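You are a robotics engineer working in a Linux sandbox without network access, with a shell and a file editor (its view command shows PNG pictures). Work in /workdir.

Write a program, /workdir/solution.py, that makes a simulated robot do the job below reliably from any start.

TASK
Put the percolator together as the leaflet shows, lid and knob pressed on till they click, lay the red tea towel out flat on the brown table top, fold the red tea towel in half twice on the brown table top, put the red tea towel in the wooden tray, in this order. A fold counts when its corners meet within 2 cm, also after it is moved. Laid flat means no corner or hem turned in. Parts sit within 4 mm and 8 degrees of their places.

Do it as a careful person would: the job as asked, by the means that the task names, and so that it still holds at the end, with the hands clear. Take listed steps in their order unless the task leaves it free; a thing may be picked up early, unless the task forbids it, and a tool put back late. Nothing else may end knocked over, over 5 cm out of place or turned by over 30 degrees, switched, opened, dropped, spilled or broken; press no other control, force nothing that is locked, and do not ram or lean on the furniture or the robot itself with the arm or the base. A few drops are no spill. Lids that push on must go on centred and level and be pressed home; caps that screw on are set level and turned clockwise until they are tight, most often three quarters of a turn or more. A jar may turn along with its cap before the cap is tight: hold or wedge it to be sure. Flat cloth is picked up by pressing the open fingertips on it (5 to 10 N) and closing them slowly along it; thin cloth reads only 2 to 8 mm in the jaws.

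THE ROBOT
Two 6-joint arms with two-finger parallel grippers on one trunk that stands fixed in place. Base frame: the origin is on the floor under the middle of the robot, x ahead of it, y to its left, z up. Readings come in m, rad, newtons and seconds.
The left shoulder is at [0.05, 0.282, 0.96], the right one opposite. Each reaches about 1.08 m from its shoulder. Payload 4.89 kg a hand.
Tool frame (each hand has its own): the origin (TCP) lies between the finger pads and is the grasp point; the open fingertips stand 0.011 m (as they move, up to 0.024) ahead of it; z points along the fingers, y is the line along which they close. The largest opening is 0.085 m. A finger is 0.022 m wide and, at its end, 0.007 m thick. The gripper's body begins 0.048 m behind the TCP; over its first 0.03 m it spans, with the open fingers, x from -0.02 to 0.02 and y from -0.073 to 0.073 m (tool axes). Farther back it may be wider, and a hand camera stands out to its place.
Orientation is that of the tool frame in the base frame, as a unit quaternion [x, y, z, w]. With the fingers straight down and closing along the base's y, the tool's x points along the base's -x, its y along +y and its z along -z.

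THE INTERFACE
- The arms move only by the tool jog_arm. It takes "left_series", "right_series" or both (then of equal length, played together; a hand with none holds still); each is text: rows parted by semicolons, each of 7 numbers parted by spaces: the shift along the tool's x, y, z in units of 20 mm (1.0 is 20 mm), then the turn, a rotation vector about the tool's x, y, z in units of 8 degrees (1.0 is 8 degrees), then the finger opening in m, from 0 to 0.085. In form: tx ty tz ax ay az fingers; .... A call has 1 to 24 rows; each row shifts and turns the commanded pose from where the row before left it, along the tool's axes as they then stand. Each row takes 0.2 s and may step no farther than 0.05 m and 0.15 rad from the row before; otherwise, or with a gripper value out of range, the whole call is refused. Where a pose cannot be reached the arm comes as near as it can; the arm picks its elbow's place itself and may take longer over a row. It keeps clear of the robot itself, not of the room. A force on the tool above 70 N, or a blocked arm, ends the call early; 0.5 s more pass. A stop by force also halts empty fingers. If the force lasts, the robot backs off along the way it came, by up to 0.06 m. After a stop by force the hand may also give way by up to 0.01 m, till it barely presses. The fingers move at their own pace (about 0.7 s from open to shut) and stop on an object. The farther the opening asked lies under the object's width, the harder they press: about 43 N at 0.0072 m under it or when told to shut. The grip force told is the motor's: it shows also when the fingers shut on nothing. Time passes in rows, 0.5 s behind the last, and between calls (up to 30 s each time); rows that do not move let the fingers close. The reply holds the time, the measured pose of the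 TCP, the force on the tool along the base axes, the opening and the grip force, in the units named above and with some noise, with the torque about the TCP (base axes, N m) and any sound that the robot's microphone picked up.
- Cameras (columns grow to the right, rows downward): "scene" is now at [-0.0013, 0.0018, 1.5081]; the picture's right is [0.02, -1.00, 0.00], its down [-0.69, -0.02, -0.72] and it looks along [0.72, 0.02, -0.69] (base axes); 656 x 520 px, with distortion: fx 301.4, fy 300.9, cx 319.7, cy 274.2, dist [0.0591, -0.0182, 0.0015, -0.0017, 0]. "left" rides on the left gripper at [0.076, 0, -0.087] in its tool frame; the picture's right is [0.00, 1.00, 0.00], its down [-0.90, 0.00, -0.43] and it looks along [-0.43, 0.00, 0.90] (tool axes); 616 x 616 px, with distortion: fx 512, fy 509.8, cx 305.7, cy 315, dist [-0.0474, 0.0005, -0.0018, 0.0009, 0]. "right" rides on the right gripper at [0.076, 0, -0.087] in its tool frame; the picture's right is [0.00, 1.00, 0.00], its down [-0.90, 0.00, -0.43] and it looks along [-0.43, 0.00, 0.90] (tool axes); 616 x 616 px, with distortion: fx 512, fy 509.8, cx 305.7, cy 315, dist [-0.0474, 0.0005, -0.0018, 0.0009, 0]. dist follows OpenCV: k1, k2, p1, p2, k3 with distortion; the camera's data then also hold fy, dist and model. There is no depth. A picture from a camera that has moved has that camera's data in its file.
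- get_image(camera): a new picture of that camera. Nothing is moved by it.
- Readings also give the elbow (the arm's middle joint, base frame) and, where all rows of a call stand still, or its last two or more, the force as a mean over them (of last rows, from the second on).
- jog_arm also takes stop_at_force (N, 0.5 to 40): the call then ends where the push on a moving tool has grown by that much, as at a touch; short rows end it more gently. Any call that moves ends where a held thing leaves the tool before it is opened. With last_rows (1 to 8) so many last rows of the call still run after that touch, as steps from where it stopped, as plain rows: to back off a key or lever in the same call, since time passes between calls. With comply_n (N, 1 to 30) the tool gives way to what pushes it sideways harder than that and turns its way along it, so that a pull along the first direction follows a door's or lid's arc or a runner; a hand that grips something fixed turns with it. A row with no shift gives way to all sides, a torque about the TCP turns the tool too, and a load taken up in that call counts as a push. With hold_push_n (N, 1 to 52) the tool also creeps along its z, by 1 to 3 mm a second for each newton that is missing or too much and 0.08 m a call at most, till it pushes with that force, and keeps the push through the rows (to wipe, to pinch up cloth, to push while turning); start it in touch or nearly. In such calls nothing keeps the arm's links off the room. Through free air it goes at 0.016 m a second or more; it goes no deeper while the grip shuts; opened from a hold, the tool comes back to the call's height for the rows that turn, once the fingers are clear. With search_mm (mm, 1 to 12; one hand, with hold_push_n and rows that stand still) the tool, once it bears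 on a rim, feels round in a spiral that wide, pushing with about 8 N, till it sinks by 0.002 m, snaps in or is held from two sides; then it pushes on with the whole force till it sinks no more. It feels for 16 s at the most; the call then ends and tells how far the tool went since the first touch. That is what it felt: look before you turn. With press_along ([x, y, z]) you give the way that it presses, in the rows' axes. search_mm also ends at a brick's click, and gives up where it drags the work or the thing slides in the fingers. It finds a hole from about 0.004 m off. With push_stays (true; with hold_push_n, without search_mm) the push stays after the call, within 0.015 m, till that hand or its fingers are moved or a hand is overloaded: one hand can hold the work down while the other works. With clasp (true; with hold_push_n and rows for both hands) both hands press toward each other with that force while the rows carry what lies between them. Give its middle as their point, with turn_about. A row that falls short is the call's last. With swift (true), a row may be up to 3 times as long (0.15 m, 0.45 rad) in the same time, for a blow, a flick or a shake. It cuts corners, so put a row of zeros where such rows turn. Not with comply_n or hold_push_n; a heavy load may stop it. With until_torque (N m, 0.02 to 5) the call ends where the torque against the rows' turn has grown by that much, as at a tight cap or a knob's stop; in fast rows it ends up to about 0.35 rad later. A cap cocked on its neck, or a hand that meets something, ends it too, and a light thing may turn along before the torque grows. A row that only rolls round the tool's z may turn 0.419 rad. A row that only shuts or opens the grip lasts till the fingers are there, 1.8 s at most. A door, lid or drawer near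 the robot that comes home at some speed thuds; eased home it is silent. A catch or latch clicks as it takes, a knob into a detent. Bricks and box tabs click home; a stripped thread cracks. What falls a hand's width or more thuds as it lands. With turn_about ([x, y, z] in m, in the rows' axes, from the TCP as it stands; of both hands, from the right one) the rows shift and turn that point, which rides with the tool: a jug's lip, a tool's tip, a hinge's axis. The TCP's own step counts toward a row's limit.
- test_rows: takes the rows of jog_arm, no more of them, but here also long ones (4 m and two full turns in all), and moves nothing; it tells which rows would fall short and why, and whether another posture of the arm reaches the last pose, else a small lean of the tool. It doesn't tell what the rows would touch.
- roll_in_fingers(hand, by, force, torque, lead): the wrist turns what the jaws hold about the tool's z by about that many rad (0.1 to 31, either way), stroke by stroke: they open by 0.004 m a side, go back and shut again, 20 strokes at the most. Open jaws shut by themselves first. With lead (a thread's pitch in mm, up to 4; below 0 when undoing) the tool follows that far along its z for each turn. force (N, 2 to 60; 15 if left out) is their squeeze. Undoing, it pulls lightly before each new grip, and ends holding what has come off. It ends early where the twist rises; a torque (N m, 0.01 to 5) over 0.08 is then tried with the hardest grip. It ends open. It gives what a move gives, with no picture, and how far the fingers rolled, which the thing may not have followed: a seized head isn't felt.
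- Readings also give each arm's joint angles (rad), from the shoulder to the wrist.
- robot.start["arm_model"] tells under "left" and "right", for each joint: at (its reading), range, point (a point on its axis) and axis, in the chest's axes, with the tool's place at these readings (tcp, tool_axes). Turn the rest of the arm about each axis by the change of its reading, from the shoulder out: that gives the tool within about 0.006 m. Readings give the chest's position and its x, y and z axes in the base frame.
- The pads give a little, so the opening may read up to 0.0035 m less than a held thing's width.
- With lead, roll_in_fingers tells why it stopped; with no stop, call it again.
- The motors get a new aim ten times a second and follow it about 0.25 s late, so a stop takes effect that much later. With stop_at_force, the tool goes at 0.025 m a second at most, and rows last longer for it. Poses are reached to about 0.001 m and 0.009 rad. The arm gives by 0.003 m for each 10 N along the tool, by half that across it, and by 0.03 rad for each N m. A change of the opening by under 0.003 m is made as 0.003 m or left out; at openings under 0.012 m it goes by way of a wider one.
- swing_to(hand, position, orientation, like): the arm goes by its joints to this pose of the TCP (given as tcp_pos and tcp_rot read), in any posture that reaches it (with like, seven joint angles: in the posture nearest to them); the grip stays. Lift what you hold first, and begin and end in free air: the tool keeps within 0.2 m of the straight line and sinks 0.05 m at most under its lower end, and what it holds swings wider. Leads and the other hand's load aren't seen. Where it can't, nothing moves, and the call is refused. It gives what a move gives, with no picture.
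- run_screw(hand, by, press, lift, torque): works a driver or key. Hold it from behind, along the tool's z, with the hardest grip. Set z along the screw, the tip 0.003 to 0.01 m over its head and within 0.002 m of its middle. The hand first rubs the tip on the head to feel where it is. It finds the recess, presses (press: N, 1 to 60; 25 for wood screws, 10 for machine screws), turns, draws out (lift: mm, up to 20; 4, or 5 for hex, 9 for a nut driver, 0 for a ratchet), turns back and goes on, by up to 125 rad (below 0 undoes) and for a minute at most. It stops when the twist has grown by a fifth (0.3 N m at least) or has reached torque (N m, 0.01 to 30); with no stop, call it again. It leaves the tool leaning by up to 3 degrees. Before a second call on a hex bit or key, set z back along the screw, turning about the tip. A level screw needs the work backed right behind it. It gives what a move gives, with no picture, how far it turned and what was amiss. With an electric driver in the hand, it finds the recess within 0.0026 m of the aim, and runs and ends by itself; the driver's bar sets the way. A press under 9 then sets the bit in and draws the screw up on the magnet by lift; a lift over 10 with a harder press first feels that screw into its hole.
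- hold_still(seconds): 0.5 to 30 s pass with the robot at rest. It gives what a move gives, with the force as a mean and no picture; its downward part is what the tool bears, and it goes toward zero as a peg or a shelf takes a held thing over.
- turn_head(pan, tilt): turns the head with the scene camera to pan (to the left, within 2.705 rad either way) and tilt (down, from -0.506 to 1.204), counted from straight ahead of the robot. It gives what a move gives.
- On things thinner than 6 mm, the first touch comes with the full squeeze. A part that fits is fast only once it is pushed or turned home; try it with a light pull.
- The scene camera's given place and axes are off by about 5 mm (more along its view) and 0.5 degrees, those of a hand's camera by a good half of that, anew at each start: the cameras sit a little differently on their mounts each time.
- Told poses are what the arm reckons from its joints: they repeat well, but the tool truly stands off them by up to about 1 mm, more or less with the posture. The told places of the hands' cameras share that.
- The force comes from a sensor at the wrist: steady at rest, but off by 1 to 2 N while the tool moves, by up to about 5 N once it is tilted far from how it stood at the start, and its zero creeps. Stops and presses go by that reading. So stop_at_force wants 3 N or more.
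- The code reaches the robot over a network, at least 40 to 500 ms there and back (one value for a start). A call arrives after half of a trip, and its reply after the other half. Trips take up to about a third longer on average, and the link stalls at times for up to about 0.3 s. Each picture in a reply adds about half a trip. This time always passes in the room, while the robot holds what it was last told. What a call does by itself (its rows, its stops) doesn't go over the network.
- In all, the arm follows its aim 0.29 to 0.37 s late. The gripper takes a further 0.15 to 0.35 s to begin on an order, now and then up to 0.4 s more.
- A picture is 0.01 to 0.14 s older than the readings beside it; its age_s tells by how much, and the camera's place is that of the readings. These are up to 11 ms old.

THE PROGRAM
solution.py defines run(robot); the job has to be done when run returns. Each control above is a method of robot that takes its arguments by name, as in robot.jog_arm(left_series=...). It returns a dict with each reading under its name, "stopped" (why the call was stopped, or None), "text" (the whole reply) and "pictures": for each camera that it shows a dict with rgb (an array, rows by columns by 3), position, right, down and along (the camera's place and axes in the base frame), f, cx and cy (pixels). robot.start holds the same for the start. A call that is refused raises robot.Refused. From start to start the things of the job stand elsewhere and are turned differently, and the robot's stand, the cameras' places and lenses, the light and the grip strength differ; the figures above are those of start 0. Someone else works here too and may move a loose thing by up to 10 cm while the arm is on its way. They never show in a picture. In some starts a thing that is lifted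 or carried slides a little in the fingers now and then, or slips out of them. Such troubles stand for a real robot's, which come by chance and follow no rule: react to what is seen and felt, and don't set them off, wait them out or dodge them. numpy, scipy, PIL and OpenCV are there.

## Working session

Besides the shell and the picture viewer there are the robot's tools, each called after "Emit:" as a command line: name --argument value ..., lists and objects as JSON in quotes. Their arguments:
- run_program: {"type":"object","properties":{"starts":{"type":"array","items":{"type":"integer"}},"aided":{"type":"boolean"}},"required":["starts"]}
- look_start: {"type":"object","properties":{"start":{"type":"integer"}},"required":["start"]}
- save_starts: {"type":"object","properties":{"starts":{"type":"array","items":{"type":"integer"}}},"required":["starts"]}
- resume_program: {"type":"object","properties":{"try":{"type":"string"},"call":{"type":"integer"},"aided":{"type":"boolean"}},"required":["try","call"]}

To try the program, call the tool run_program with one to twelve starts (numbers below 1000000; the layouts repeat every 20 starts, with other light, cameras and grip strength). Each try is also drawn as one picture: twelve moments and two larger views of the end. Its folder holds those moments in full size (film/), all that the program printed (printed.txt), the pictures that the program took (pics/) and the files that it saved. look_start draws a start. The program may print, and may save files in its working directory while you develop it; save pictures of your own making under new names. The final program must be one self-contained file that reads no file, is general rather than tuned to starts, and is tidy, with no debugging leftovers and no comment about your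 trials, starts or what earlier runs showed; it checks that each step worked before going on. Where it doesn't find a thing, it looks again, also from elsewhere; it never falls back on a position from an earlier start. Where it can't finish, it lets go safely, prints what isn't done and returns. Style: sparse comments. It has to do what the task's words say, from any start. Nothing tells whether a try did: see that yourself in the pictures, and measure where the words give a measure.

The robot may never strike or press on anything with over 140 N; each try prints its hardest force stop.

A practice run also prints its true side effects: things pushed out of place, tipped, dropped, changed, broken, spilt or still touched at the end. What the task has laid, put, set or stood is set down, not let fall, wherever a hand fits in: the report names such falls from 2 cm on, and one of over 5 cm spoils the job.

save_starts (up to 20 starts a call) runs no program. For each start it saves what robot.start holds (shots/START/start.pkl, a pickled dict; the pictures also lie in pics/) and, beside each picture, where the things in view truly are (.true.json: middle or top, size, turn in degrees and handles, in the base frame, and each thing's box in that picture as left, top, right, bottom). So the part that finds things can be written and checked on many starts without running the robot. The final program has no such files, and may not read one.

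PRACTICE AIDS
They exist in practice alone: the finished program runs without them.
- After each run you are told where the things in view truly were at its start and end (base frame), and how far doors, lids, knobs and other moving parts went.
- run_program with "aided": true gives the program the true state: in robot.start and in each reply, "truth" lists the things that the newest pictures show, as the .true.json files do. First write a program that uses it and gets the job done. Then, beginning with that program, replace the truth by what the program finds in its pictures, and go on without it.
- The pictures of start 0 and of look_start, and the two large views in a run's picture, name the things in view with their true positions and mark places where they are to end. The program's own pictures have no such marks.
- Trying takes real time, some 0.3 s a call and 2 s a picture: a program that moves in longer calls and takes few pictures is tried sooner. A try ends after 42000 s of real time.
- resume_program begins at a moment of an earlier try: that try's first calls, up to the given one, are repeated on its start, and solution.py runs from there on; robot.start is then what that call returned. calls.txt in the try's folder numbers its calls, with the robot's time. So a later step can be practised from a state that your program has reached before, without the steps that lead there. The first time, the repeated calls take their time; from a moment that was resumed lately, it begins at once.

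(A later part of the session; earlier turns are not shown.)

```bash
cd /workdir && cat src/e_pot.py
```

```text
# Putting the percolator together

# grip: the width held; opening: the jaws before and after; tips: the fingertips' height over the part's foot;
# entry, seat: the height of its foot over the table where it meets its place and where it is home
Job = namedtuple("Job", "shape grip opening tips entry seat clicks")
JOBS = [Job(STEM, 0.008, 0.03, 0.092, 0.012, 0.004, False), Job(BASKET, 0.014, 0.026, 0.0292, 0.120, 0.065, False),
        Job(DISC, 0.016, 0.034, 0.005, 0.120, 0.103, False), Job(LID, 0.018, 0.038, 0.0195, 0.125, 0.1186, True),
        Job(KNOB, 0.03, 0.048, 0.010, 0.1476, 0.137, True)]
LID_SEAT = JOBS[3].seat


def hand_balls(width):
    """The hand as balls (x, y, z, radius) in the tool frame."""
    y, tip = width / 2, tip_ahead(width)
    half = [(x, y + 0.004, z, 0.006) for x in (-0.006, 0.006) for z in (tip - 0.006, tip - 0.018)]
    half += [(0, y + 0.006, tip - 0.035, 0.014), (0, y + 0.018, tip - 0.052, 0.018), (0, 0.053, -0.065, 0.02), (0, 0.02, -0.068, 0.022)]
    middle = [(0, 0, -0.11, 0.045), (0, 0, -0.16, 0.045), (0.045, 0, -0.1, 0.02), (0.08, 0.012, -0.095, 0.022), (0.08, -0.012, -0.095, 0.022)]
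    return np.array(half + [(x, -y, z, r) for x, y, z, r in half] + middle)


def clearance(pos, R, width, posts):
    """The least gap between the hand and upright posts (x, y, radius, height)."""
    balls, posts = hand_balls(width), np.array(posts)
    centres = (pos + balls[:, :3] @ R.T)[:, None]
    beside, above = norm(centres[..., :2] - posts[:, :2]) - posts[:, 2], centres[..., 2] - TABLE - posts[:, 3]
    return (np.hypot(np.maximum(beside, 0), np.maximum(above, 0)) - balls[:, 3:]).min()


def spout_heading(view, foot):
    red, yellow, light = chroma(view.rgb)
    dark = ((light < np.median(light) - 0.3) & (np.abs(red) < 0.2) & (np.abs(yellow) < 0.2)).astype(np.float32)
    body = View.__new__(View)
    body.__dict__.update(view.__dict__, mask=view.mask.copy())
    body.hide(np.array([foot + [*(r * toward(a)), h] for a in range(0, 360, 15) for r, h in ((0.05, 0), (0.043, 0.125))]), 2)
    angles = np.arange(0, 360, 2)
    score = 0
    for image, outline in ((painted(view, "blue"), [(0.062, 0.078), (0.068, 0.088), (0.074, 0.1), (0.078, 0.11)]),
                           (dark, [(-0.058, 0.11), (-0.07, 0.11), (-0.078, 0.1), (-0.078, 0.08), (-0.078, 0.06), (-0.068, 0.04)])):
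        uv = view.project(np.stack([foot + np.c_[r * toward(angles), np.full(len(angles), h)] for r, h in outline], 1))
        score = score + ((sample(image, uv) - 0.3) * body.sees(uv)).mean(1)
    return angles[ndi.gaussian_filter1d(score, 2, mode="wrap").argmax()]


def right_edge(view):
    """Where the table ends on the right: the wood's grain runs along y, so the first sharp change along y is its edge."""
    ys = np.arange(-0.36, -0.66, -0.002)
    uv = view.project(np.stack([*np.meshgrid(np.arange(0.66, 0.92, 0.004), ys), np.full((len(ys), 65), TABLE)], -1))
    tone, seen = sample(view.tone, uv), view.sees(uv)
    both = seen[3:] & seen[:-3]
    share = (both & (norm(tone[3:] - tone[:-3]) > 0.5)).sum(1) / np.maximum(both.sum(1), 15)
    ends = np.flatnonzero((share > 0.7) | (both.sum(1) < 15))
    return ys[ends[0] if len(ends) else -1]


class Assembly:
    def __init__(self, rig):
        self.rig, self.hand = rig, rig.right
        self.places, self.spout, self.stem_off, self.done, self.taken_at = {}, 0.0, np.zeros(3), [], None

    def pot_posts(self):
        pot = self.places[POT.name][:2]
        return [(*pot, 0.05, 0.135), (*pot, 0.016, 0.165 if KNOB in self.done else 0.135)] + [
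            (*(pot + r * toward(self.spout)), 0.014, 0.122) for r in (-0.078, -0.06, 0.06, 0.078)]

    def posts(self, without):
        return self.pot_posts() + [(*self.places[s.name][:2], s.radius, s.top) for s in PARTS if s is not without and s not in self.done]

    def travel(self, pos, R, width=None, height=0.2):
        hand = self.hand
        z = max(TABLE + height, min(hand.pos[2], pos[2]))
        return hand.move((np.r_[hand.pos[:2], max(z, hand.pos[2])],), (np.r_[pos[:2], max(z, pos[2])], R, width), (pos,))

    def locate(self, view, shape, span=None):
        """Finds a thing on the table, anywhere or within span of its last place, and notes where it stands."""
        xs, ys = ((0.62, 1.05), (-0.6, 0.3)) if span is None else self.places[shape.name][:2, None] + [-span, span]
        lidded = shape is POT and LID in self.done
        found = find_on_table(view, LID if lidded else shape, xs, ys, LID_SEAT * lidded)
        log("locate", shape.name, span, found.foot, round(found.share, 2))
        if found.share < (0.64 if span is None else 0.58):
            return None
        self.places[shape.name] = at(found.foot)
        if shape is POT and span is None:
            self.spout = spout_heading(view, at(found.foot))
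        return found.foot - UP * LID_SEAT * lidded

    def survey(self, wanted):
        """Looks over the table from one place after another; gives the wanted things that it doesn't find."""
        missing = list(wanted)
        spots = [(0.7, -0.3, 0), (0.83, -0.3, 10), (0.82, -0.05, 10), (0.7, -0.04, 0), (0.7, 0.14, 0), (0.7, -0.46, 0),
                 (0.84, -0.46, 10), (0.76, -0.18, 5)]
        if wanted[0].name in self.places:
            x, y = self.places[wanted[0].name][:2]
            spots.insert(0, (np.clip(x - 0.03, 0.68, 0.84), y, 3))
        for x, y, lean in spots:
            self.travel(at((x, y), 0.31), tool(0, lean), OPEN if self.hand.asked > 0 else None)
            view = self.hand.look()
            missing = [shape for shape in missing if self.locate(view, shape) is None]
            if not missing:
                break
        return missing

    def find(self, *wanted):
        missing = self.survey(wanted)
        if missing:
            raise Trouble("the %s was not found standing on the table" % missing[0].name)

    def held_at(self, job, foot, R):
        return foot + UP * (job.tips + tip_drop(R, job.grip))

    def plan(self, job):
        """The tool's axes for taking the part and for setting it in the pot."""
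        hand, foot, pot = self.hand, self.places[job.shape.name], self.places[POT.name]
        options = []
        for lean in (10, 18, 26, 34):
            for swing in (0, 20, -20, 40, -40, 60, -60, 80, -80, 100, -100):
                R = tool(hand.bearing(foot) + swing, lean)
                gap = min(clearance(self.held_at(job, foot, R) + UP * h, R, job.opening, self.posts(job.shape)) for h in (0, 0.03, 0.06))
                options.append((lean / 10 + abs(swing) / 50 + 400 * max(0, 0.015 - gap), lean, R))
        for _, lean, R in sorted(options, key=lambda o: o[0]):
            over = tool(hand.bearing(pot), lean)
            if hand.reaches((self.held_at(job, foot, R), R), (self.held_at(job, foot + UP * 0.17, R), R),
                            (self.held_at(job, pot + UP * (max(job.entry, 0.125) + 0.05), over), over)):
                return R, over
        raise Trouble("the %s is out of reach" % job.shape.name)

    def take(self, job):
        """Grips the part; gives the axes to carry it with and its pose in the tool, or None."""
        hand, shape = self.hand, job.shape
        R, over = self.plan(job)
        self.travel(at(self.places[shape.name], shape.top + 0.045), R, job.opening)
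        foot = self.locate(hand.look(), shape, 0.02)
        if foot is None:
            return None
        grasp = self.held_at(job, foot, R)
        hand.settle(np.r_[grasp[:2], TABLE + shape.top + 0.004 + tip_drop(R, job.opening)], R)
        hand.feel(grasp)
        log("down", (hand.pos - grasp) * 1000, hand.force)
        if norm(hand.pos - grasp) < 0.003 and abs(hand.grip(0) - job.grip) < 0.005:
            self.taken_at = grasp, R
            return over, Pose(hand.R.T @ (foot - hand.pos), hand.R.T @ UP, 1.0)
        hand.grip(job.opening)
        return None

    def in_hand(self, view, shape, held):
        """The part's pose in the tool as the picture shows it, for it may have slid."""
        plain = shape._replace(rings=[(r, h, 0, whole) for r, h, _, whole in shape.rings])
        best = held._replace(share=0.5)
        for slant in (0, 5, -5, 11, -11):
            T = turn(Y, slant)
            feet = view.tool_pos + (T @ held.foot + grid((-0.006, 0.006), (0, 0), (-0.003, 0.009), 0.001)) @ view.tool_R.T
            found = best_fit(view, plain, feet, 0.002, axis=view.tool_R @ T @ held.axis, shift=0.002, lift=0.002, tilt=0.04)
            if found.share > best.share:
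                best = Pose(view.tool_R.T @ (found.foot - view.tool_pos), view.tool_R.T @ found.axis, found.share)
            if best.share > 0.62:
                break
        log("held", (best.foot - held.foot) * 1000, np.degrees(best.axis - held.axis), round(best.share, 2))
        return best

    def press(self, push):
        hand = self.hand
        self.rig.play({hand: [(hand.pos, hand.R, 0)] * 5}, hold_push_n=push, press_along=list(-hand.R[2]))
        log("press", push, hand.pos, hand.force, hand.width)

    def insert(self, job, R, held):
        """Brings the held part to its seat; False if it left the fingers on the way."""
        hand, shape = self.hand, job.shape
        for nudge in (0 * X, 0 * X, X, -X, Y, -Y):
            for _ in range(3):
                over = self.places[POT.name] + UP * (max(job.entry, 0.125) + 0.045) - R @ held.foot
                self.travel(over, R, height=over[2] - TABLE)
                if abs(hand.width - job.grip) > 0.005:
                    return False
                view = hand.look()
                held = self.in_hand(view, shape, held)
                view.hide(edges_of(shape, view.tool_pos + view.tool_R @ held.foot, view.tool_R @ held.axis, view.pos)[0], 3)
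                pot = self.locate(view, POT, 0.012)
                if pot is not None:
                    break
                self.find(POT)
            else:
                raise Trouble("the pot was not found")
            upright = Rot.align_vectors([UP], [R @ held.axis])[0].as_matrix() @ R
            base = pot + 0.002 * nudge + self.stem_off * (shape in (BASKET, DISC)) - upright @ held.foot
            hand.settle(base + UP * (job.entry + 0.005), upright)
            rest, snaps = hand.force[2], self.rig.snaps
            if hand.feel(base + UP * max(job.entry - 0.006, job.seat - 0.004), 0.01) and job.entry - job.seat > 0.003:
                hand.feel(base + UP * (job.seat - 0.005), 0.02)
            log("in", (hand.pos - base) * 1000, hand.force)
            if abs(hand.width - job.grip) > 0.005:
                return False
            if job.clicks:
                self.press(20)
            if self.rig.snaps > snaps or hand.pos[2] - base[2] < job.seat + (0.004 if job.clicks else 0.008):
                for push in (35, 46) * job.clicks:
                    if self.rig.snaps == snaps:
                        self.press(push)
                hand.bear(rest + 1)
                hand.grip(job.grip + 0.008)
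                hand.move((at(hand.pos, max(0.125, job.seat + shape.top) + 0.06),))
                if job.clicks and self.rig.snaps == snaps:
                    self.push_home(job)
                return True
            hand.bear(rest)
        raise Trouble("the %s would not go into its place" % shape.name)

    def push_home(self, job):
        """Presses on the part's top with the shut fingers."""
        hand, pot = self.hand, self.places[POT.name]
        R = tool(hand.bearing(pot), 10)
        top = at(pot, job.seat + job.shape.top + tip_drop(R, 0)) - R[:, 2] * [1, 1, 0] * tip_ahead(0)
        hand.move((top + UP * 0.015, R, 0))
        rest = hand.force[2]
        hand.feel(top - UP * 0.005)
        self.press(52)
        hand.bear(rest)
        hand.move((hand.pos + UP * 0.04, None, job.opening))

    def seated(self, job):
        """Looks whether the part sits in its place."""
        view, shape = self.hand.look(), job.shape
        pot = self.places[POT.name]
        if not job.clicks:
            pot = fit_shape(view, POT, pot, lift=0.002).foot
        found = best_fit(view, shape, grid(*(pot[:2, None] + [-0.005, 0.005]), [pot[2] + job.seat] * 2, 0.0007), 0.002, lift=0.001)
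        off = (found.foot - pot) * [1, 1, 0]
        log("seated", (found.foot - pot) * 1000, round(found.share, 2), TRUTH(shape))
        if shape in (STEM, BASKET) and found.share > 0.45:
            self.stem_off = off
        return found.share > (0.35 if shape is STEM else 0.5) and norm(off) < 0.005

    def fit(self, job):
        for _ in range(5):
            taken = self.take(job)
            if taken and self.insert(job, *taken):
                if self.seated(job) or self.survey([job.shape]):
                    return
            else:
                self.hand.move((at(self.hand.pos, 0.22), None, job.opening))
                if taken and self.survey([job.shape]):
                    pot = self.places[POT.name]
                    self.travel(at(pot, 0.21), tool(self.hand.bearing(pot), 10), job.opening)
                    if self.seated(job):
                        return self.push_home(job) if job.clicks else None
                self.find(job.shape, POT)
        raise Trouble("the %s is not in its place" % job.shape.name)

    def put_down(self):
        """Sets a part that is still in the hand back where it was taken."""
        hand = self.hand
        if hand.asked == 0 and hand.width > 0.004:
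            if self.taken_at:
                grasp, R = self.taken_at
                self.travel(grasp + UP * 0.03, R, height=0.3)
                hand.feel(grasp - UP * 0.01)
            hand.grip(hand.width + 0.012)
            hand.shift(UP * 0.06, speed=0.08)

    def run(self):
        self.find(POT, *PARTS)
        for job in JOBS:
            log("==", job.shape.name)
            self.fit(job)
            self.done.append(job.shape)
        self.taken_at = None

    def slide(self, goal):
        """Leads the finished percolator over the table by its knob, with a light pull that also tries the knob and the lid."""
        hand, job = self.hand, JOBS[-1]
        for _ in range(4):
            pot = self.places[POT.name]
            R = next((R for R in (tool(hand.bearing(pot), lean) for lean in (10, 18, 26))
                      if hand.reaches((at(pot, 0.24), R), (at(goal, 0.24), R))), tool(hand.bearing(pot), 34))
            self.travel(at(pot, 0.215), R, job.opening, 0.215)
            pot = self.locate(hand.look(), POT, 0.02)
            if pot is None:
                self.find(POT)
                continue
            grasp = self.held_at(job, pot + UP * job.seat, R)
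            hand.settle(grasp + UP * 0.022, R)
            hand.feel(grasp)
            rest = hand.force[2]
            fast = abs(hand.grip(0) - job.grip) < 0.005 and hand.bear(rest - 2.5)
            log("pull", fast, hand.force, (hand.pos - grasp) * 1000)
            if fast:
                hand.shift(at(goal) - at(pot), speed=0.07)
                self.places[POT.name] = at(pot + hand.pos - grasp)
                log("slid", hand.force, (hand.pos - grasp) * 1000)
            else:
                hand.feel(grasp - UP * 0.003)
            hand.bear(rest + 1)
            hand.grip(job.opening)
            hand.move((at(hand.pos, 0.215),))
            if not fast:
                self.push_home(job)
            elif self.locate(hand.look(), POT, 0.01) is not None and self.seated(job) and norm(self.places[POT.name] - at(goal)) < 0.015:
                return
        raise Trouble("the percolator's lid and knob don't hold")

    def make_room(self):
        """Sets the percolator aside; gives the place where it stood."""
        home = self.places[POT.name]
        self.travel(at((0.74, -0.46), 0.31), tool(), OPEN)
        edge = right_edge(self.hand.look())
        log("edge", edge)
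        self.slide((min(home[0], 0.85), min(home[1], max(edge + 0.075, -0.46))))
        return home
```

```bash
cd /workdir && cat src/f_cloth.py
```

```text
# Seeing the towel and the tray

PLAN_AT, PLAN_SIZE = np.array([FRONT + 0.008, -0.55]), (600, 1350)
TRAY, LENGTH, WIDTH = (0.286, 0.216), 0.417, 0.277
Tip = namedtuple("Tip", "at edges angle score")
Sight = namedtuple("Sight", "mask seen whole centre tips views")
Oblong = namedtuple("Oblong", "centre along length width")


def on_plan(pixels):
    return np.asarray(pixels, float)[..., ::-1] * 0.001 + PLAN_AT


def on_plan_box(lo, hi):
    return tuple(slice(*np.clip((np.array([a, b]) - origin) * 1000, 0, None).astype(int)) for a, b, origin in zip(lo, hi, PLAN_AT))


def plan_of(view, height=0.0):
    """The picture as seen from straight above, a pixel to the millimetre, and where it shows anything."""
    rows, columns = np.mgrid[0:PLAN_SIZE[0]:5, 0:PLAN_SIZE[1]:5] + 2
    uv = view.project(np.dstack([on_plan(np.dstack([columns, rows])), np.full(rows.shape, TABLE + height)]))
    uv = cv2.resize(uv.astype(np.float32), PLAN_SIZE[::-1])
    return cv2.remap(view.rgb, uv, None, cv2.INTER_LINEAR), cv2.remap(view.mask, uv, None, cv2.INTER_NEAREST) > 0


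def disk(radius):
    return cv2.getStructuringElement(cv2.MORPH_ELLIPSE, (2 * radius + 1, 2 * radius + 1))


def opened(mask, radius):
    return cv2.morphologyEx(mask.astype(np.uint8), cv2.MORPH_OPEN, disk(radius))


def contour(mask):
    return max(cv2.findContours(mask.astype(np.uint8), cv2.RETR_EXTERNAL, cv2.CHAIN_APPROX_NONE)[0], key=cv2.contourArea)


def filled(mask):
    return cv2.drawContours(np.zeros(mask.shape, np.uint8), [contour(mask)], 0, 1, -1) > 0


def against_wood(rgb, seen):
    """Redness, yellowness and lightness over those of the table top, and where that shows."""
    layers = np.array(chroma(rgb))
    wood = seen & (layers[1] - 0.3 * layers[0] > np.percentile((layers[1] - 0.3 * layers[0])[seen], 50))
    for _ in range(3):
        red, yellow, light = layers - np.median(layers[:, wood][:, ::7], 1)[:, None, None]
        wood = seen & (np.abs(yellow - 0.3 * red) < 0.12) & (np.abs(red) < 0.17)
    return red, yellow, light, wood


def cloth_mask(rgb, seen):
    """The towel's red checks, and the pale stripes and hems beside them."""
    red, yellow, light, wood = against_wood(rgb, seen)
    hue = yellow - 0.3 * red
    checks = opened(seen & (red > 0.2) & (hue < -0.15) & (light > -0.6), 2)
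    if checks.sum() < 600:
        return np.zeros_like(seen), red
    near = cv2.distanceTransform(1 - checks, cv2.DIST_L2, 3) < 28
    weight = np.where(near, 0.05, 1).astype(np.float32) * wood

    def spread(image):
        return cv2.resize(cv2.GaussianBlur(cv2.resize(image, None, fx=0.125, fy=0.125, interpolation=cv2.INTER_AREA), (0, 0), 4), PLAN_SIZE[::-1])

    cut = 0.55 * np.median(hue[checks > 0]) + 0.45 * spread(hue * weight) / (spread(weight) + 1e-6)
    mask = opened(seen & near & (hue < cut) & (red > -0.62) & ((light > -0.25) | (red > -0.1)), 1)
    count, labels = cv2.connectedComponents(cv2.morphologyEx(mask, cv2.MORPH_CLOSE, disk(2)))
    votes = np.bincount(labels[checks > 0], minlength=count)[1:]
    return (filled(labels == votes.argmax() + 1) if count > 1 else np.zeros_like(seen)), red


def outline(mask):
    """Points a millimetre apart round the mask, in pixels."""
    c = ndi.gaussian_filter1d(contour(mask)[:, 0].astype(float), 1.2, axis=0, mode="wrap")
    c = np.vstack([c, c[:1]])
    t = np.r_[0, np.cumsum(norm(np.diff(c, axis=0)))]
    return np.stack([np.interp(np.arange(0, t[-1]), t, c[:, i]) for i in (0, 1)], 1)


def slope_of(image):
    return cv2.Sobel(image, cv2.CV_32F, 1, 0, ksize=5) + 1j * cv2.Sobel(image, cv2.CV_32F, 0, 1, ksize=5)


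def weave_of(slopes):
    """The checks' direction as a complex number with four times its angle; the longer, the clearer it is."""
    return (np.abs(slopes) ** 2 * np.exp(4j * np.angle(slopes))).sum() / ((np.abs(slopes) ** 2).sum() + 1e-9)


def find_tips(mask, seen, redness):
    """The outline's sharp points, scored by how much they look like a corner of the weave."""
    c = outline(mask)
    before, after = unit(c - np.roll(c, 12, 0)), unit(np.roll(c, -12, 0) - c)
    bend = np.degrees(np.arctan2(np.sign(cross(c, np.roll(c, -1, 0)).sum()) * cross(before, after), (before * after).sum(1)))
    slope = slope_of(redness)
    inner = np.argwhere(cv2.erode(mask.astype(np.uint8), disk(4)))
    room = cv2.distanceTransform(seen.astype(np.uint8), cv2.DIST_L2, 3)
    tips = []
    for i in np.flatnonzero((bend > 40) & (bend == ndi.maximum_filter1d(bend, 21, mode="wrap"))):
        sides = [c[(i + way * np.arange(5, 30)) % len(c)] for way in (1, -1)]
        middles = [side.mean(0) for side in sides]
        fits = [np.linalg.svd(side - middle, full_matrices=False) for side, middle in zip(sides, middles)]
        edges = [vt[0] * np.sign(vt[0] @ (middle - c[i])) for (_, _, vt), middle in zip(fits, middles)]
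        angle = np.degrees(np.arccos(np.clip(edges[0] @ edges[1], -1, 1)))
        if not 15 < angle < 140 or room[int(c[i, 1]), int(c[i, 0])] < 8:
            continue
        point = middles[0] + edges[0] * cross(middles[1] - middles[0], edges[1]) / cross(*edges)
        blunt, wavy = norm(point - c[i]), max(s[1] for _, s, _ in fits) / 5
        weave = weave_of(slope[tuple(inner[norm(inner - c[i, ::-1]) < 48].T)])
        square = min((weave * np.exp(-4j * np.arctan2(e[1], e[0]))).real for e in edges)
        score = square - abs(angle - 90) / 40 - max(0, wavy - 0.3) / 2 - max(0, blunt - 2.5) / 8
        tips.append(Tip(on_plan(point if blunt < 6 else c[i]), [e[::-1] for e in edges], angle, score))
    return sorted(tips, key=lambda tip: -tip.score)


def points_of(mask):
    return on_plan(np.argwhere(mask)[:, ::-1])


def blunt_tip(sight, way):
    """The towel's farthest point along this way, taken for a poor corner."""
    points = points_of(sight.mask)
    reach = points @ unit(way)
    return Tip(points[reach > reach.max() - 0.002].mean(0), list(toward(heading(way) + np.array([135, 225]))), 90, -0.5)


def see_towel(views, height=0.0):
    """What these views together show of the towel, or None."""
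    mask, seen, redness = np.ones(PLAN_SIZE, bool), np.zeros(PLAN_SIZE, bool), np.zeros(PLAN_SIZE, np.float32)
    for view in views:
        rgb, shown = plan_of(view, height)
        cloth, red = cloth_mask(rgb, shown)
        mask &= cloth | ~shown
        seen |= shown
        redness[shown] = red[shown]
    mask = opened(mask & seen, 1)
    if mask.sum() < 1000:
        return None
    mask = filled(mask)
    whole = not (cv2.dilate(mask.astype(np.uint8), disk(3)) & ~seen).any()
    seen[0] = False
    return Sight(mask, seen, whole, on_plan(np.argwhere(mask).mean(0)[::-1]), find_tips(mask, seen, redness), views)


def oblong(mask):
    a, b, c, _ = on_plan(cv2.boxPoints(cv2.minAreaRect(contour(mask))))
    long, short = sorted((b - a, c - b), key=norm, reverse=True)
    return Oblong((a + c) / 2, unit(long), norm(long), norm(short))


def corners_of(shape, margin=0.0):
    along, across = shape.along * (shape.length / 2 + margin), left_of(shape.along) * (shape.width / 2 + margin)
    return shape.centre + np.array([along + across, along - across, -along - across, across - along])


def has_moved(sight, view, spot):
    """Whether the towel's outline round this spot is no longer where it was seen."""
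    rgb, shown = plan_of(view)
    near = on_plan_box(spot - 0.07, spot + 0.07)
    red, yellow, _ = chroma(rgb[near])
    was, both = sight.mask[near].astype(np.uint8), (shown & sight.seen)[near]
    hue = cv2.blur(yellow - 0.3 * red, (5, 5))
    inside, outside = hue[both & (cv2.erode(was, disk(12)) > 0)], hue[both & (cv2.dilate(was, disk(12)) == 0)]
    if min(len(inside), len(outside)) < 300:
        return False
    cut = (np.percentile(inside, 30) + np.percentile(outside, 70)) / 2
    wrong = max((inside > cut).mean(), (outside < cut).mean())
    log("moved?", round(wrong, 2), round(np.median(inside), 2), round(np.median(outside), 2), len(inside), len(outside))
    return wrong > 0.4


def midline(mask):
    """The near and the far end of the line that halves the towel, square to the two sides that it crosses."""
    shape = oblong(mask)
    along = max((shape.along, -shape.along, left_of(shape.along), -left_of(shape.along)), key=lambda v: v[0])
    points = points_of(mask)
    centre = points.mean(0)
    u, v = (points - centre) @ along, (points - centre) @ left_of(along)
    inner, middle = np.abs(v) < v.max() - 0.02, u[np.abs(v) < 0.025]
    along = unit(along - np.polyfit(v[inner], u[inner], 1)[0] * left_of(along))
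    return [centre + along * (middle.mean() + side * len(middle) * 1e-6 / 0.05 / 2) for side in (-1, 1)]


def span_at(mask, point, line, ahead):
    """The middle and the half of the towel's span across this line at the point, as measured a little ahead of it."""
    points = points_of(mask) - point
    across = points[np.abs(points @ line - ahead) < 0.01] @ left_of(line)
    return point + left_of(line) * across.mean(), len(across) * 1e-6 / 0.02 / 2


def share_shown(sight):
    return sight.mask.sum() * 1e-6 / LENGTH / WIDTH


def is_square(tip, least=-0.15):
    return tip.score > least and abs(tip.angle - 90) < 20


def four_corners(sight):
    """The tips at the near left, near right, far left and far right of a towel that lies mostly open from left to right, or None."""
    shape = oblong(sight.mask)
    if share_shown(sight) < 0.6 or shape.length < 0.33 or abs(shape.along[1]) < 0.8:
        return None
    left = shape.along * np.sign(shape.along[1])
    blunt = [blunt_tip(sight, side * left + near * left_of(left)) for near in (1, -1) for side in (1, -1)]
    return [max([b] + [tip for tip in sight.tips if norm(tip.at - b.at) < 0.03], key=lambda tip: tip.score) for b in blunt]


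def lies_flat(sight):
    """Whether the towel shows at its full size, square, and with four clean corners."""
    tips = sight.whole and four_corners(sight)
    if not tips:
        return False
    a, b, c, d = (tip.at for tip in tips)
    log("flat?", round(share_shown(sight), 3), norm([a - b, c - d, a - c, b - d, a - d, b - c]), [(round(t.angle), round(t.score, 2)) for t in tips], TRUTH("red tea towel"))
    return (share_shown(sight) > 0.94 and norm([a - b, c - d]).min() > LENGTH - 0.014 and norm([a - c, b - d]).min() > WIDTH - 0.014
            and abs(norm(a - d) - norm(b - c)) < 0.02 and all(is_square(tip, -0.45) for tip in tips))


def turned_in(sight, all_round):
    """For each near corner, or each of all four, that is turned in: the place where the outline ends there, and the way out."""
    tips = four_corners(sight)
    if not tips or share_shown(sight) < 0.7:
        return []
    shape, points, found = oblong(sight.mask), points_of(sight.mask), []
    left = shape.along * np.sign(shape.along[1])
    for i, tip in enumerate(tips if all_round else tips[:2]):
        along, across = left * (1, -1)[i % 2], left_of(left) * (1, -1)[i // 2]
        corner = tip.at if is_square(tip) else shape.centre + along * shape.length / 2 + across * shape.width / 2
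        short = [not is_square(tip) or is_square(other) and norm(tip.at - other.at) < size - 0.014
                 for other, size in ((tips[i ^ 1], LENGTH), (tips[i ^ 2], WIDTH * all_round))]
        out, inner = unit(along * short[0] + across * short[1]), corner - 0.02 * (along + across)
        line = (points - inner)[np.abs(cross(points - inner, out)) < 0.004] @ out
        if any(short) and len(line):
            found.append((inner + out * line.max(), out))
    return found


def is_folded(sight, length, width, slack=0.0):
    """Whether the outline is a clean oblong of the size that the fold should leave."""
    shape = oblong(sight.mask)
    extra = np.array([shape.length - length, shape.width - width])
    fill = sight.mask.sum() * 1e-6 / shape.length / shape.width
    log("folded?", extra * 1000, round(fill, 3), SPANS(sight), TRUTH("red tea towel"), MEET())
    return sight.whole and -0.022 < extra.min() and extra.max() < 0.018 + slack and fill > 0.87 - slack / width


def see_tray(view):
    """The place where a tray's outline best covers the pale wood in the picture, or None."""
    rgb, seen = plan_of(view, 0.02)
    red, yellow, light, _ = against_wood(rgb, seen)
    pale = np.clip((light - 0.2) * 8, -1, 1) * seen
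    pale = cv2.resize(np.where((yellow - 0.3 * red > -0.14) & (red < 0.05), pale, np.minimum(pale, 0)).astype(np.float32),
                      None, fx=1 / 3, fy=1 / 3, interpolation=cv2.INTER_AREA)
    offsets = (np.dstack(np.mgrid[-70:71, -70:71])) * 0.003
    best, tray = 0.3, None
    for along in toward(np.arange(-90, 90, 3)):
        outside = np.maximum(np.abs(offsets @ along) - TRAY[0] / 2, np.abs(offsets @ left_of(along)) - TRAY[1] / 2)
        rim = np.where(np.abs(outside) < 0.025, -np.sign(outside), 0.2 * (outside < 0)).astype(np.float32)
        score = cv2.filter2D(pale, -1, rim / np.abs(rim).sum(), borderType=cv2.BORDER_CONSTANT)
        _, top, _, pixel = cv2.minMaxLoc(score)
        if top > best:
            best, tray = top, Oblong(on_plan(np.array(pixel) * 3 + 1), along, *TRAY)
    if tray is None:
        return None

    def moved(by):
        return Oblong(tray.centre + by[:2], toward(heading(tray.along) + np.degrees(by[2])), *TRAY)

    def rim_edges(by):
        corners = corners_of(moved(by))
        points = np.vstack([np.linspace(a, b, 24)[2:-2] for a, b in zip(corners, np.roll(corners, 1, 0))])
        tangents = np.repeat(unit(np.roll(corners, 1, 0) - corners), 20, 0)
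        return np.c_[points, np.full(80, TABLE + 0.034)], np.c_[tangents, np.zeros(80)], np.ones(80)

    by, share = fit_edges(view, rim_edges, np.zeros(3), [0.02, 0.02, 0.05], (18, 10, 5, 3))
    log("tray", tray.centre, best, moved(by), share)
    return moved(by) if share > 0.4 else tray


def edge_near(view, place, out):
    """How far out from this place the towel's edge lies, as the first sharp step that is met from outside; None if there is none."""
    steps = np.arange(0.04, -0.03, -0.0005)
    lines = place + steps[:, None] * out + np.linspace(-0.005, 0.005, 9)[:, None, None] * left_of(out)
    uv = view.project(np.dstack([lines, np.full(lines.shape[:2], TABLE + 0.003)]))
    tone = sample(view.tone, uv)
    sharp = (norm(tone[:, 2:] - tone[:, :-2]) > 1) & view.sees(uv[:, 2:]) & view.sees(uv[:, :-2])
    found = steps[2:][sharp.argmax(1)][sharp.any(1)]
    return np.median(found) if len(found) > 5 else None


def corner_near(view, guess, ahead, aside):
    """The towel's corner that points ahead and aside, as a close view shows it near the guess; else the guess."""
    corner = guess
    for out, other, inset in ((ahead, aside, 0.022), (aside, ahead, 0.012), (ahead, aside, 0.012)):
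        step = edge_near(view, corner - inset * other, out)
        if step is None:
            return guess
        corner = corner + step * out
    return corner
```

```bash
cd /workdir && cat src/g_towel.py src/z_run.py
```

```text
# Handling cloth

SPAN, INSET, FLAP, HOLDS = 0.044, 0.013, 0.045, 0.001
# spot: where the jaws shut; sweep: how far they travel to it while they shut; R: the tool's axes; span: the opening before;
# rise: how much higher the inner finger stands than the outer one, which travels
Pinch = namedtuple("Pinch", "spot sweep R span rise")


    """The towel has to be looked at anew."""


def flat3(xy):
    return np.r_[xy[:2], 0.0]


def facing(camera_side, lean=0.0):
    """Fingers down with the camera toward this side, leaning by lean away from it."""
    return tool(heading(-np.asarray(camera_side)), lean)


def on_tips(xy, R, height, width=0.0):
    """The TCP's place for the fingertips at this place and height over the table."""
    return at(xy - R[:2, 2] * tip_ahead(width), height + tip_drop(R, width))


def trailing(R, way, degrees):
    """The tool tipped so that its fingertips lag behind on this way."""
    return turn(flat3(left_of(way)), degrees) @ R


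def shutting(pinch, share, height):
    """The tool's pose when this share of the pinch is made."""
    tilt = np.arcsin(np.clip(pinch.rise / (pinch.span * (1 - share) + 0.01), -0.35, 0.35))
    R = trailing(pinch.R, -pinch.sweep, np.degrees(tilt))
    return on_tips(pinch.spot - pinch.sweep * (1 - share), R, height, pinch.span * (1 - share)), R


class ClothHands:
    def __init__(self, rig, posts):
        self.rig, self.hands, self.posts = rig, (rig.left, rig.right), posts
        self.tray, self.tray_from_afar, self.centre, self.holders = None, None, np.array([0.88, 0.1]), []

    @property
    def free(self):
        return [hand for hand in self.hands if hand not in self.holders]

    def fly(self, goals):
        """Takes the free hands to their poses from above; one that has none gets out of the way."""
        routes = {}
        for hand in self.free:
            pos, R, width = goals.get(hand) or (at((0.6, 0.45 * hand.side), 0.36), tool(), OPEN)
            height = 0.22 if min(pos[1], hand.pos[1]) < self.posts[0][1] + 0.2 else 0.12
            routes[hand] = [hand.leaning(at(hand.pos, max(hand.pos[2] - TABLE, height)), hand.R),
                            (*hand.leaning(at(pos, max(pos[2] - TABLE, height)), R), width), (pos, R)]
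        if routes and not self.rig.glide(routes):
            for hand in self.free:
                hand.move((hand.pos + [-0.02, 0.08 * hand.side, 0.05],), hand.leaning(at((0.62, 0.4 * hand.side), 0.3), tool()))
            raise Again("the way was blocked")

    def overlook(self, centre):
        x = np.clip(centre[0] - 0.075, 0.66, 0.72)
        R = tool(0, np.clip(np.degrees(np.arctan((centre[0] - 0.075 - x) / 0.47)), 0, 25))
        y = np.clip(centre[1], -0.15, 0.25)
        self.fly({hand: (*hand.leaning(at((x, y + 0.13 * hand.side), 0.38), R), OPEN) for hand in self.free})
        return [hand.look() for hand in self.free]

    def survey(self):
        for retry in (self.centre, (0.78, 0.0), (0.95, 0.1), (0.85, 0.35), (0.8, -0.2)):
            sight = see_towel(self.overlook(retry))
            if sight and not sight.whole and not self.holders:
                sight = see_towel(self.overlook(sight.centre))
            if sight:
                self.centre = sight.centre
                log("sight", sight.whole, sight.centre, [(t.at.round(3).tolist(), round(t.angle), round(t.score, 2)) for t in sight.tips], TRUTH("red tea towel"))
                return sight
        raise Trouble("the towel was not found")

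    def find_tray(self):
        """Notes where the tray stands; gives the view of it."""
        self.tray_from_afar = guess = see_tray(self.rig.scene())
        for x, y in ([guess.centre] if guess else []) + [(0.87, 0.42), (0.87, 0.62), (0.87, 0.25)]:
            self.fly({self.rig.left: (at((min(x - 0.1, 0.76), y), 0.36), tool(0, 8), OPEN)})
            view = self.rig.left.look()
            self.tray = see_tray(view)
            if self.tray:
                return view
        raise Trouble("the tray was not found")

    def tray_has_moved(self):
        """Follows the tray with the head's camera, which tells a change of place better than the place itself."""
        was, now = self.tray_from_afar or self.tray, see_tray(self.rig.scene())
        if now is None or min(norm(now.centre - was.centre), norm(now.centre - self.tray.centre)) < (0.02 if self.tray_from_afar else 0.045):
            return False
        error = self.tray.centre - was.centre
        self.tray, self.tray_from_afar = now._replace(centre=now.centre + error * (norm(error) < 0.045)), now
        return True

    def rim(self):
        corners = corners_of(self.tray)
        return np.vstack([np.linspace(a, b, 30) for a, b in zip(corners, np.roll(corners, 1, 0))])

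    def room(self, depth=1.0):
        """The span of y in which the hands are clear of the percolator and of the tray, up to this x."""
        rim = self.rim()
        return self.posts[0][1] + 0.16, min(rim[rim[:, 0] < depth, 1].min(initial=1) - 0.03, 0.3)

    def obstacles(self):
        return self.posts + [(*p, 0.002, 0.03) for p in self.rim()]

    def fits(self, hand, pinch):
        posts = self.obstacles() + [(*pinch.spot, 5, -0.006)]
        first, last = shutting(pinch, 0, 0), shutting(pinch, 1, 0)
        return (min(pinch.spot[0], (pinch.spot - 2 * pinch.sweep)[0]) > FRONT + 0.016
                and min(clearance(*first, pinch.span, posts), clearance(*last, 0, posts)) > 0.003
                and hand.reaches((first[0] + UP * 0.1, first[1]), first, last))

    def aim(self, hand, spot, sweep, sides, span=SPAN, leans=(0, 10, -10, 20, -20, 30, -30), rise=0):
        """A pinch there that the hand can make, with its camera toward one of these sides."""
        options = (Pinch(spot, sweep, facing(side, lean), span, rise) for lean in leans for side in sides)
        return next((pinch for pinch in options if self.fits(hand, pinch)), None)

    def level(self, pinches):
        """Rocks the open jaws on the cloth, to feel how much higher it lies under the inner finger."""
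        def rock(rises):
            rows = {}
            for hand, p in pinches.items():
                pos, R = shutting(p._replace(rise=rises[hand]), 0, 0)
                spin = Rot.from_matrix(hand.R.T @ R).as_rotvec()
                rows[hand] = [(hand.pos + flat3(pos - hand.pos) * s, hand.R @ Rot.from_rotvec(spin * s).as_matrix(), p.span)
                              for s in np.minimum(np.arange(1, 10) / 3, 1)]
            self.rig.play(rows, hold_push_n=7)
            return {hand: hand.pos[2] + 0.0001 * hand.force[2] - tip_drop(hand.R, p.span) for hand, p in pinches.items()}

        outer, inner = rock(dict.fromkeys(pinches, 0.006)), rock(dict.fromkeys(pinches, -0.005))
        rises = {}
        for hand, p in pinches.items():
            rise = np.clip(inner[hand] - outer[hand], -0.005, 0.006)
            rises[hand] = next((r for r in (rise, rise / 2, rise / 4) if hand.reaches(shutting(p._replace(rise=r), 1, 0.02))), 0)
        log("level", [round(r * 1000, 1) for r in rises.values()], [round((z - TABLE) * 1000, 1) for z in outer.values()])
        rock(rises)
        return {hand: p._replace(rise=rises[hand]) for hand, p in pinches.items()}

    def shut(self, pinches, push, start):
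        """Presses the fingertips on the cloth and shuts them along it; the fingers follow their orders two rows after the arm."""
        rows = {}
        for hand, p in pinches.items():
            first = np.clip(1 - hand.width / p.span, 0, 1)
            shares = np.r_[[first] * start, np.linspace(first, 1, 10)[1:], 1, 1, 1]
            lift = UP * (hand.pos - shutting(p, first, -0.002 * first)[0])[2]
            poses = [shutting(p, made, -0.002 * made) for made in shares]
            rows[hand] = [(pos + lift, R, p.span * (1 - asked)) for (pos, R), asked in zip(poses, shares[2:])]
        return self.rig.play(rows, hold_push_n=push)

    def come_down(self, pinches, sight):
        """Brings the open fingertips down to the cloth, if it still lies as it was seen."""
        self.fly({hand: (*shutting(p, 0, 0.07), p.span) for hand, p in pinches.items()})
        if any(has_moved(sight, hand.look(), p.spot) for hand, p in pinches.items()):
            raise Again("the towel was moved")
        self.rig.glide({hand: [shutting(p, 0, 0.007)] for hand, p in pinches.items()}, speed=0.07)

    def pinch(self, pinches, sight, push=7):
        """Pinches the cloth up; True if each of these hands holds it."""
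        self.come_down(pinches, sight)
        SHOT("over", pinches)
        if any(p.sweep.any() for p in pinches.values()):
            pinches = self.level(pinches)
        for start in (8, 4, 4):
            if self.shut(pinches, push, start):
                break
        SHOT("shut", pinches)
        self.rig.glide({hand: [(hand.pos + UP * (0.006 + 0.0005 * push), None, 0)] for hand in pinches}, speed=0.05)
        SHOT("lifted", pinches)
        self.holders += [hand for hand in pinches if hand.width > HOLDS]
        return all(hand in self.holders for hand in pinches)

    def carry(self, routes, **options):
        """Moves the hands that hold the towel, and makes sure that they still do."""
        arrived = self.rig.glide(routes, **options)
        held = [hand for hand in self.holders if hand.width > HOLDS]
        if held != self.holders:
            self.holders = held
            raise Again("the towel slipped")
        return arrived

    def lead(self, routes, speed):
        if not self.carry(routes, speed=speed):
            raise Again("the way was blocked")

    def hang(self, ends, upright, way, run, height, lean):
        """Lifts the towel and wheels it round to where a lay along this way begins."""
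        axes = {hand: trailing(upright[hand], way, lean) for hand in ends}
        first, last = np.array([hand.pos for hand in ends]), np.array([on_tips(end - way * run, axes[hand], height) for hand, end in ends.items()])
        before, after = first - first.mean(0), last - last.mean(0)
        spin = (heading(after[0]) - heading(before[0]) + 180) % 360 - 180
        routes = {hand: [hand.leaning(hand.pos + UP * 0.04, hand.R)] for hand in ends}
        for s, risen in ((0.2, 0.6), (0.45, 1), (0.7, 1), (1, 1)):
            places = (1 - s) * (first.mean(0) + before @ turn(UP, spin * s).T) + s * (last.mean(0) + after @ turn(UP, spin * (s - 1)).T)
            places[:, 2] = first[:, 2] + (last - first)[:, 2] * risen
            for i, hand in enumerate(ends):
                R = axes_of((1 - s) * hand.angles(first[i], hand.R) + s * hand.angles(last[i], axes[hand]))
                routes[hand].append(hand.leaning(places[i], R))
        self.lead(routes, 0.15)
        self.rig.wait()
        SCENE("hung", ends)

    def stretch(self):
        """Draws the hands apart till the cloth is taut; gives their distance."""
        left, right = self.hands
        spare = (0.45 - norm(left.pos - right.pos)) / 2
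        self.carry({hand: [(hand.pos + Y * hand.side * spare,)] for hand in self.hands}, speed=0.01, ease=0, stop_at_force=4)
        log("taut", norm(left.pos - right.pos), left.force, right.force)
        return norm(left.pos - right.pos)

    def sweep(self, ends, upright, way, steps, speed=0.12):
        """Leads the hands along the way to their ends; a step is (distance before the end, height, lean)."""
        def pose(hand, back, height, lean):
            R = trailing(upright[hand], way, lean)
            return on_tips(ends[hand] - way * back, R, height), R

        self.lead({hand: [pose(hand, *step) for step in steps] for hand in ends}, speed)

    def let_go(self, hands, side=None, width=0.035):
        """Opens the jaws, toward this side alone if one is given, and draws the hands back."""
        if hands:
            SHOT("down", hands)
            aside = {hand: 0 * UP if side is None else hand.R[:, 1] * np.sign(hand.R[:2, 1] @ side) * width / 2 for hand in hands}
            self.rig.play({hand: [(hand.pos + aside[hand] * s, hand.R, width * s) for s in (0.25, 0.5, 0.75, 1, 1, 1)] for hand in hands})
            self.holders = [hand for hand in self.holders if hand not in hands]
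            SHOT("opened", hands)
            self.rig.glide({hand: [(hand.pos - 0.055 * hand.R[:, 2],)] for hand in hands}, speed=0.07)

    def stroke_off(self, ends, upright, way):
        """Lets go of a hem with the outer fingers pressed on it, and strokes it out along the way."""
        steps = [(0, -20, 0)] * 3 + [(0.001 * i, lean, 0) for i, lean in enumerate((-13, -6, 0, 6, 12), 1)]
        steps += [(0.005 + FLAP * s, 12, SPAN * min(1, 2 * s)) for s in np.linspace(0, 1, 13)[1:]]
        rows = {hand: [] for hand in ends}
        for hand, end in ends.items():
            for on, lean, width in steps:
                R = trailing(upright[hand], way, lean)
                rows[hand].append((on_tips(end + way * (on - width / 2) + Y[:2] * hand.side * 0.06 * on, R, 0.004, width), R, width))
        SHOT("down", ends)
        self.holders = []
        self.rig.play(rows, hold_push_n=4)
        SHOT("smoothed", ends)
        self.rig.glide({hand: [(hand.pos + UP * 0.04,)] for hand in ends}, speed=0.06)

    def iron(self, edge, out):
        """Holds the cloth down with one finger, and strokes out over its edge with the other."""
        strokes = ((hand, self.aim(hand, edge - 0.052 * out, -span / 2 * out, (left_of(out), -left_of(out)), span, rise=-0.001))
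                   for span in (0.082, 0.07, 0.058) for hand in sorted(self.hands, key=lambda h: -h.side * edge[1]))
        hand, stroke = next((pair for pair in strokes if pair[1]), (None, None))
        log("iron", edge, out, stroke and stroke.span)
        if stroke:
            self.fly({hand: (*shutting(stroke, 1, 0.06), 0)})
            hand.move(shutting(stroke, 1, 0.006), speed=0.07)
            SHOT("anchored", [hand])
            shares = np.r_[[1] * 6, np.linspace(1, 0, 15)[1:], 0, 0, 0, 0]
            self.rig.play({hand: [(*shutting(stroke, made, 0.006), stroke.span * (1 - asked)) for made, asked in zip(shares, shares[2:])]},
                          hold_push_n=4)
            SHOT("swept", [hand])
            hand.shift(UP * 0.05, speed=0.06)


def run(robot):
    rig = Rig(robot)
    worker = percolator = Assembly(rig)
    undone = ["the percolator is put together", "the towel lies folded in the tray", "the percolator is back in its place"]
    try:
        percolator.run()
        home = percolator.make_room()
        log("STATE", percolator.places[POT.name].tolist(), percolator.spout)
        undone.pop(0)
        worker = Towel(rig, percolator.pot_posts())
        worker.run()
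        undone.pop(0)
        worker.fly({})
        worker = percolator
        percolator.slide(home)
        print("Done.")
    except (Trouble, Again, robot.Refused) as why:
        print("Stopped: %s. Not done: %s." % (why, "; ".join(undone)))
        with suppress(Trouble, Again, robot.Refused):
            worker.put_down()
    with suppress(robot.Refused):
        rig.glide({hand: [hand.leaning(at(hand.pos, max(hand.pos[2] - TABLE, 0.3)), hand.R)] for hand in (rig.left, rig.right)})
```

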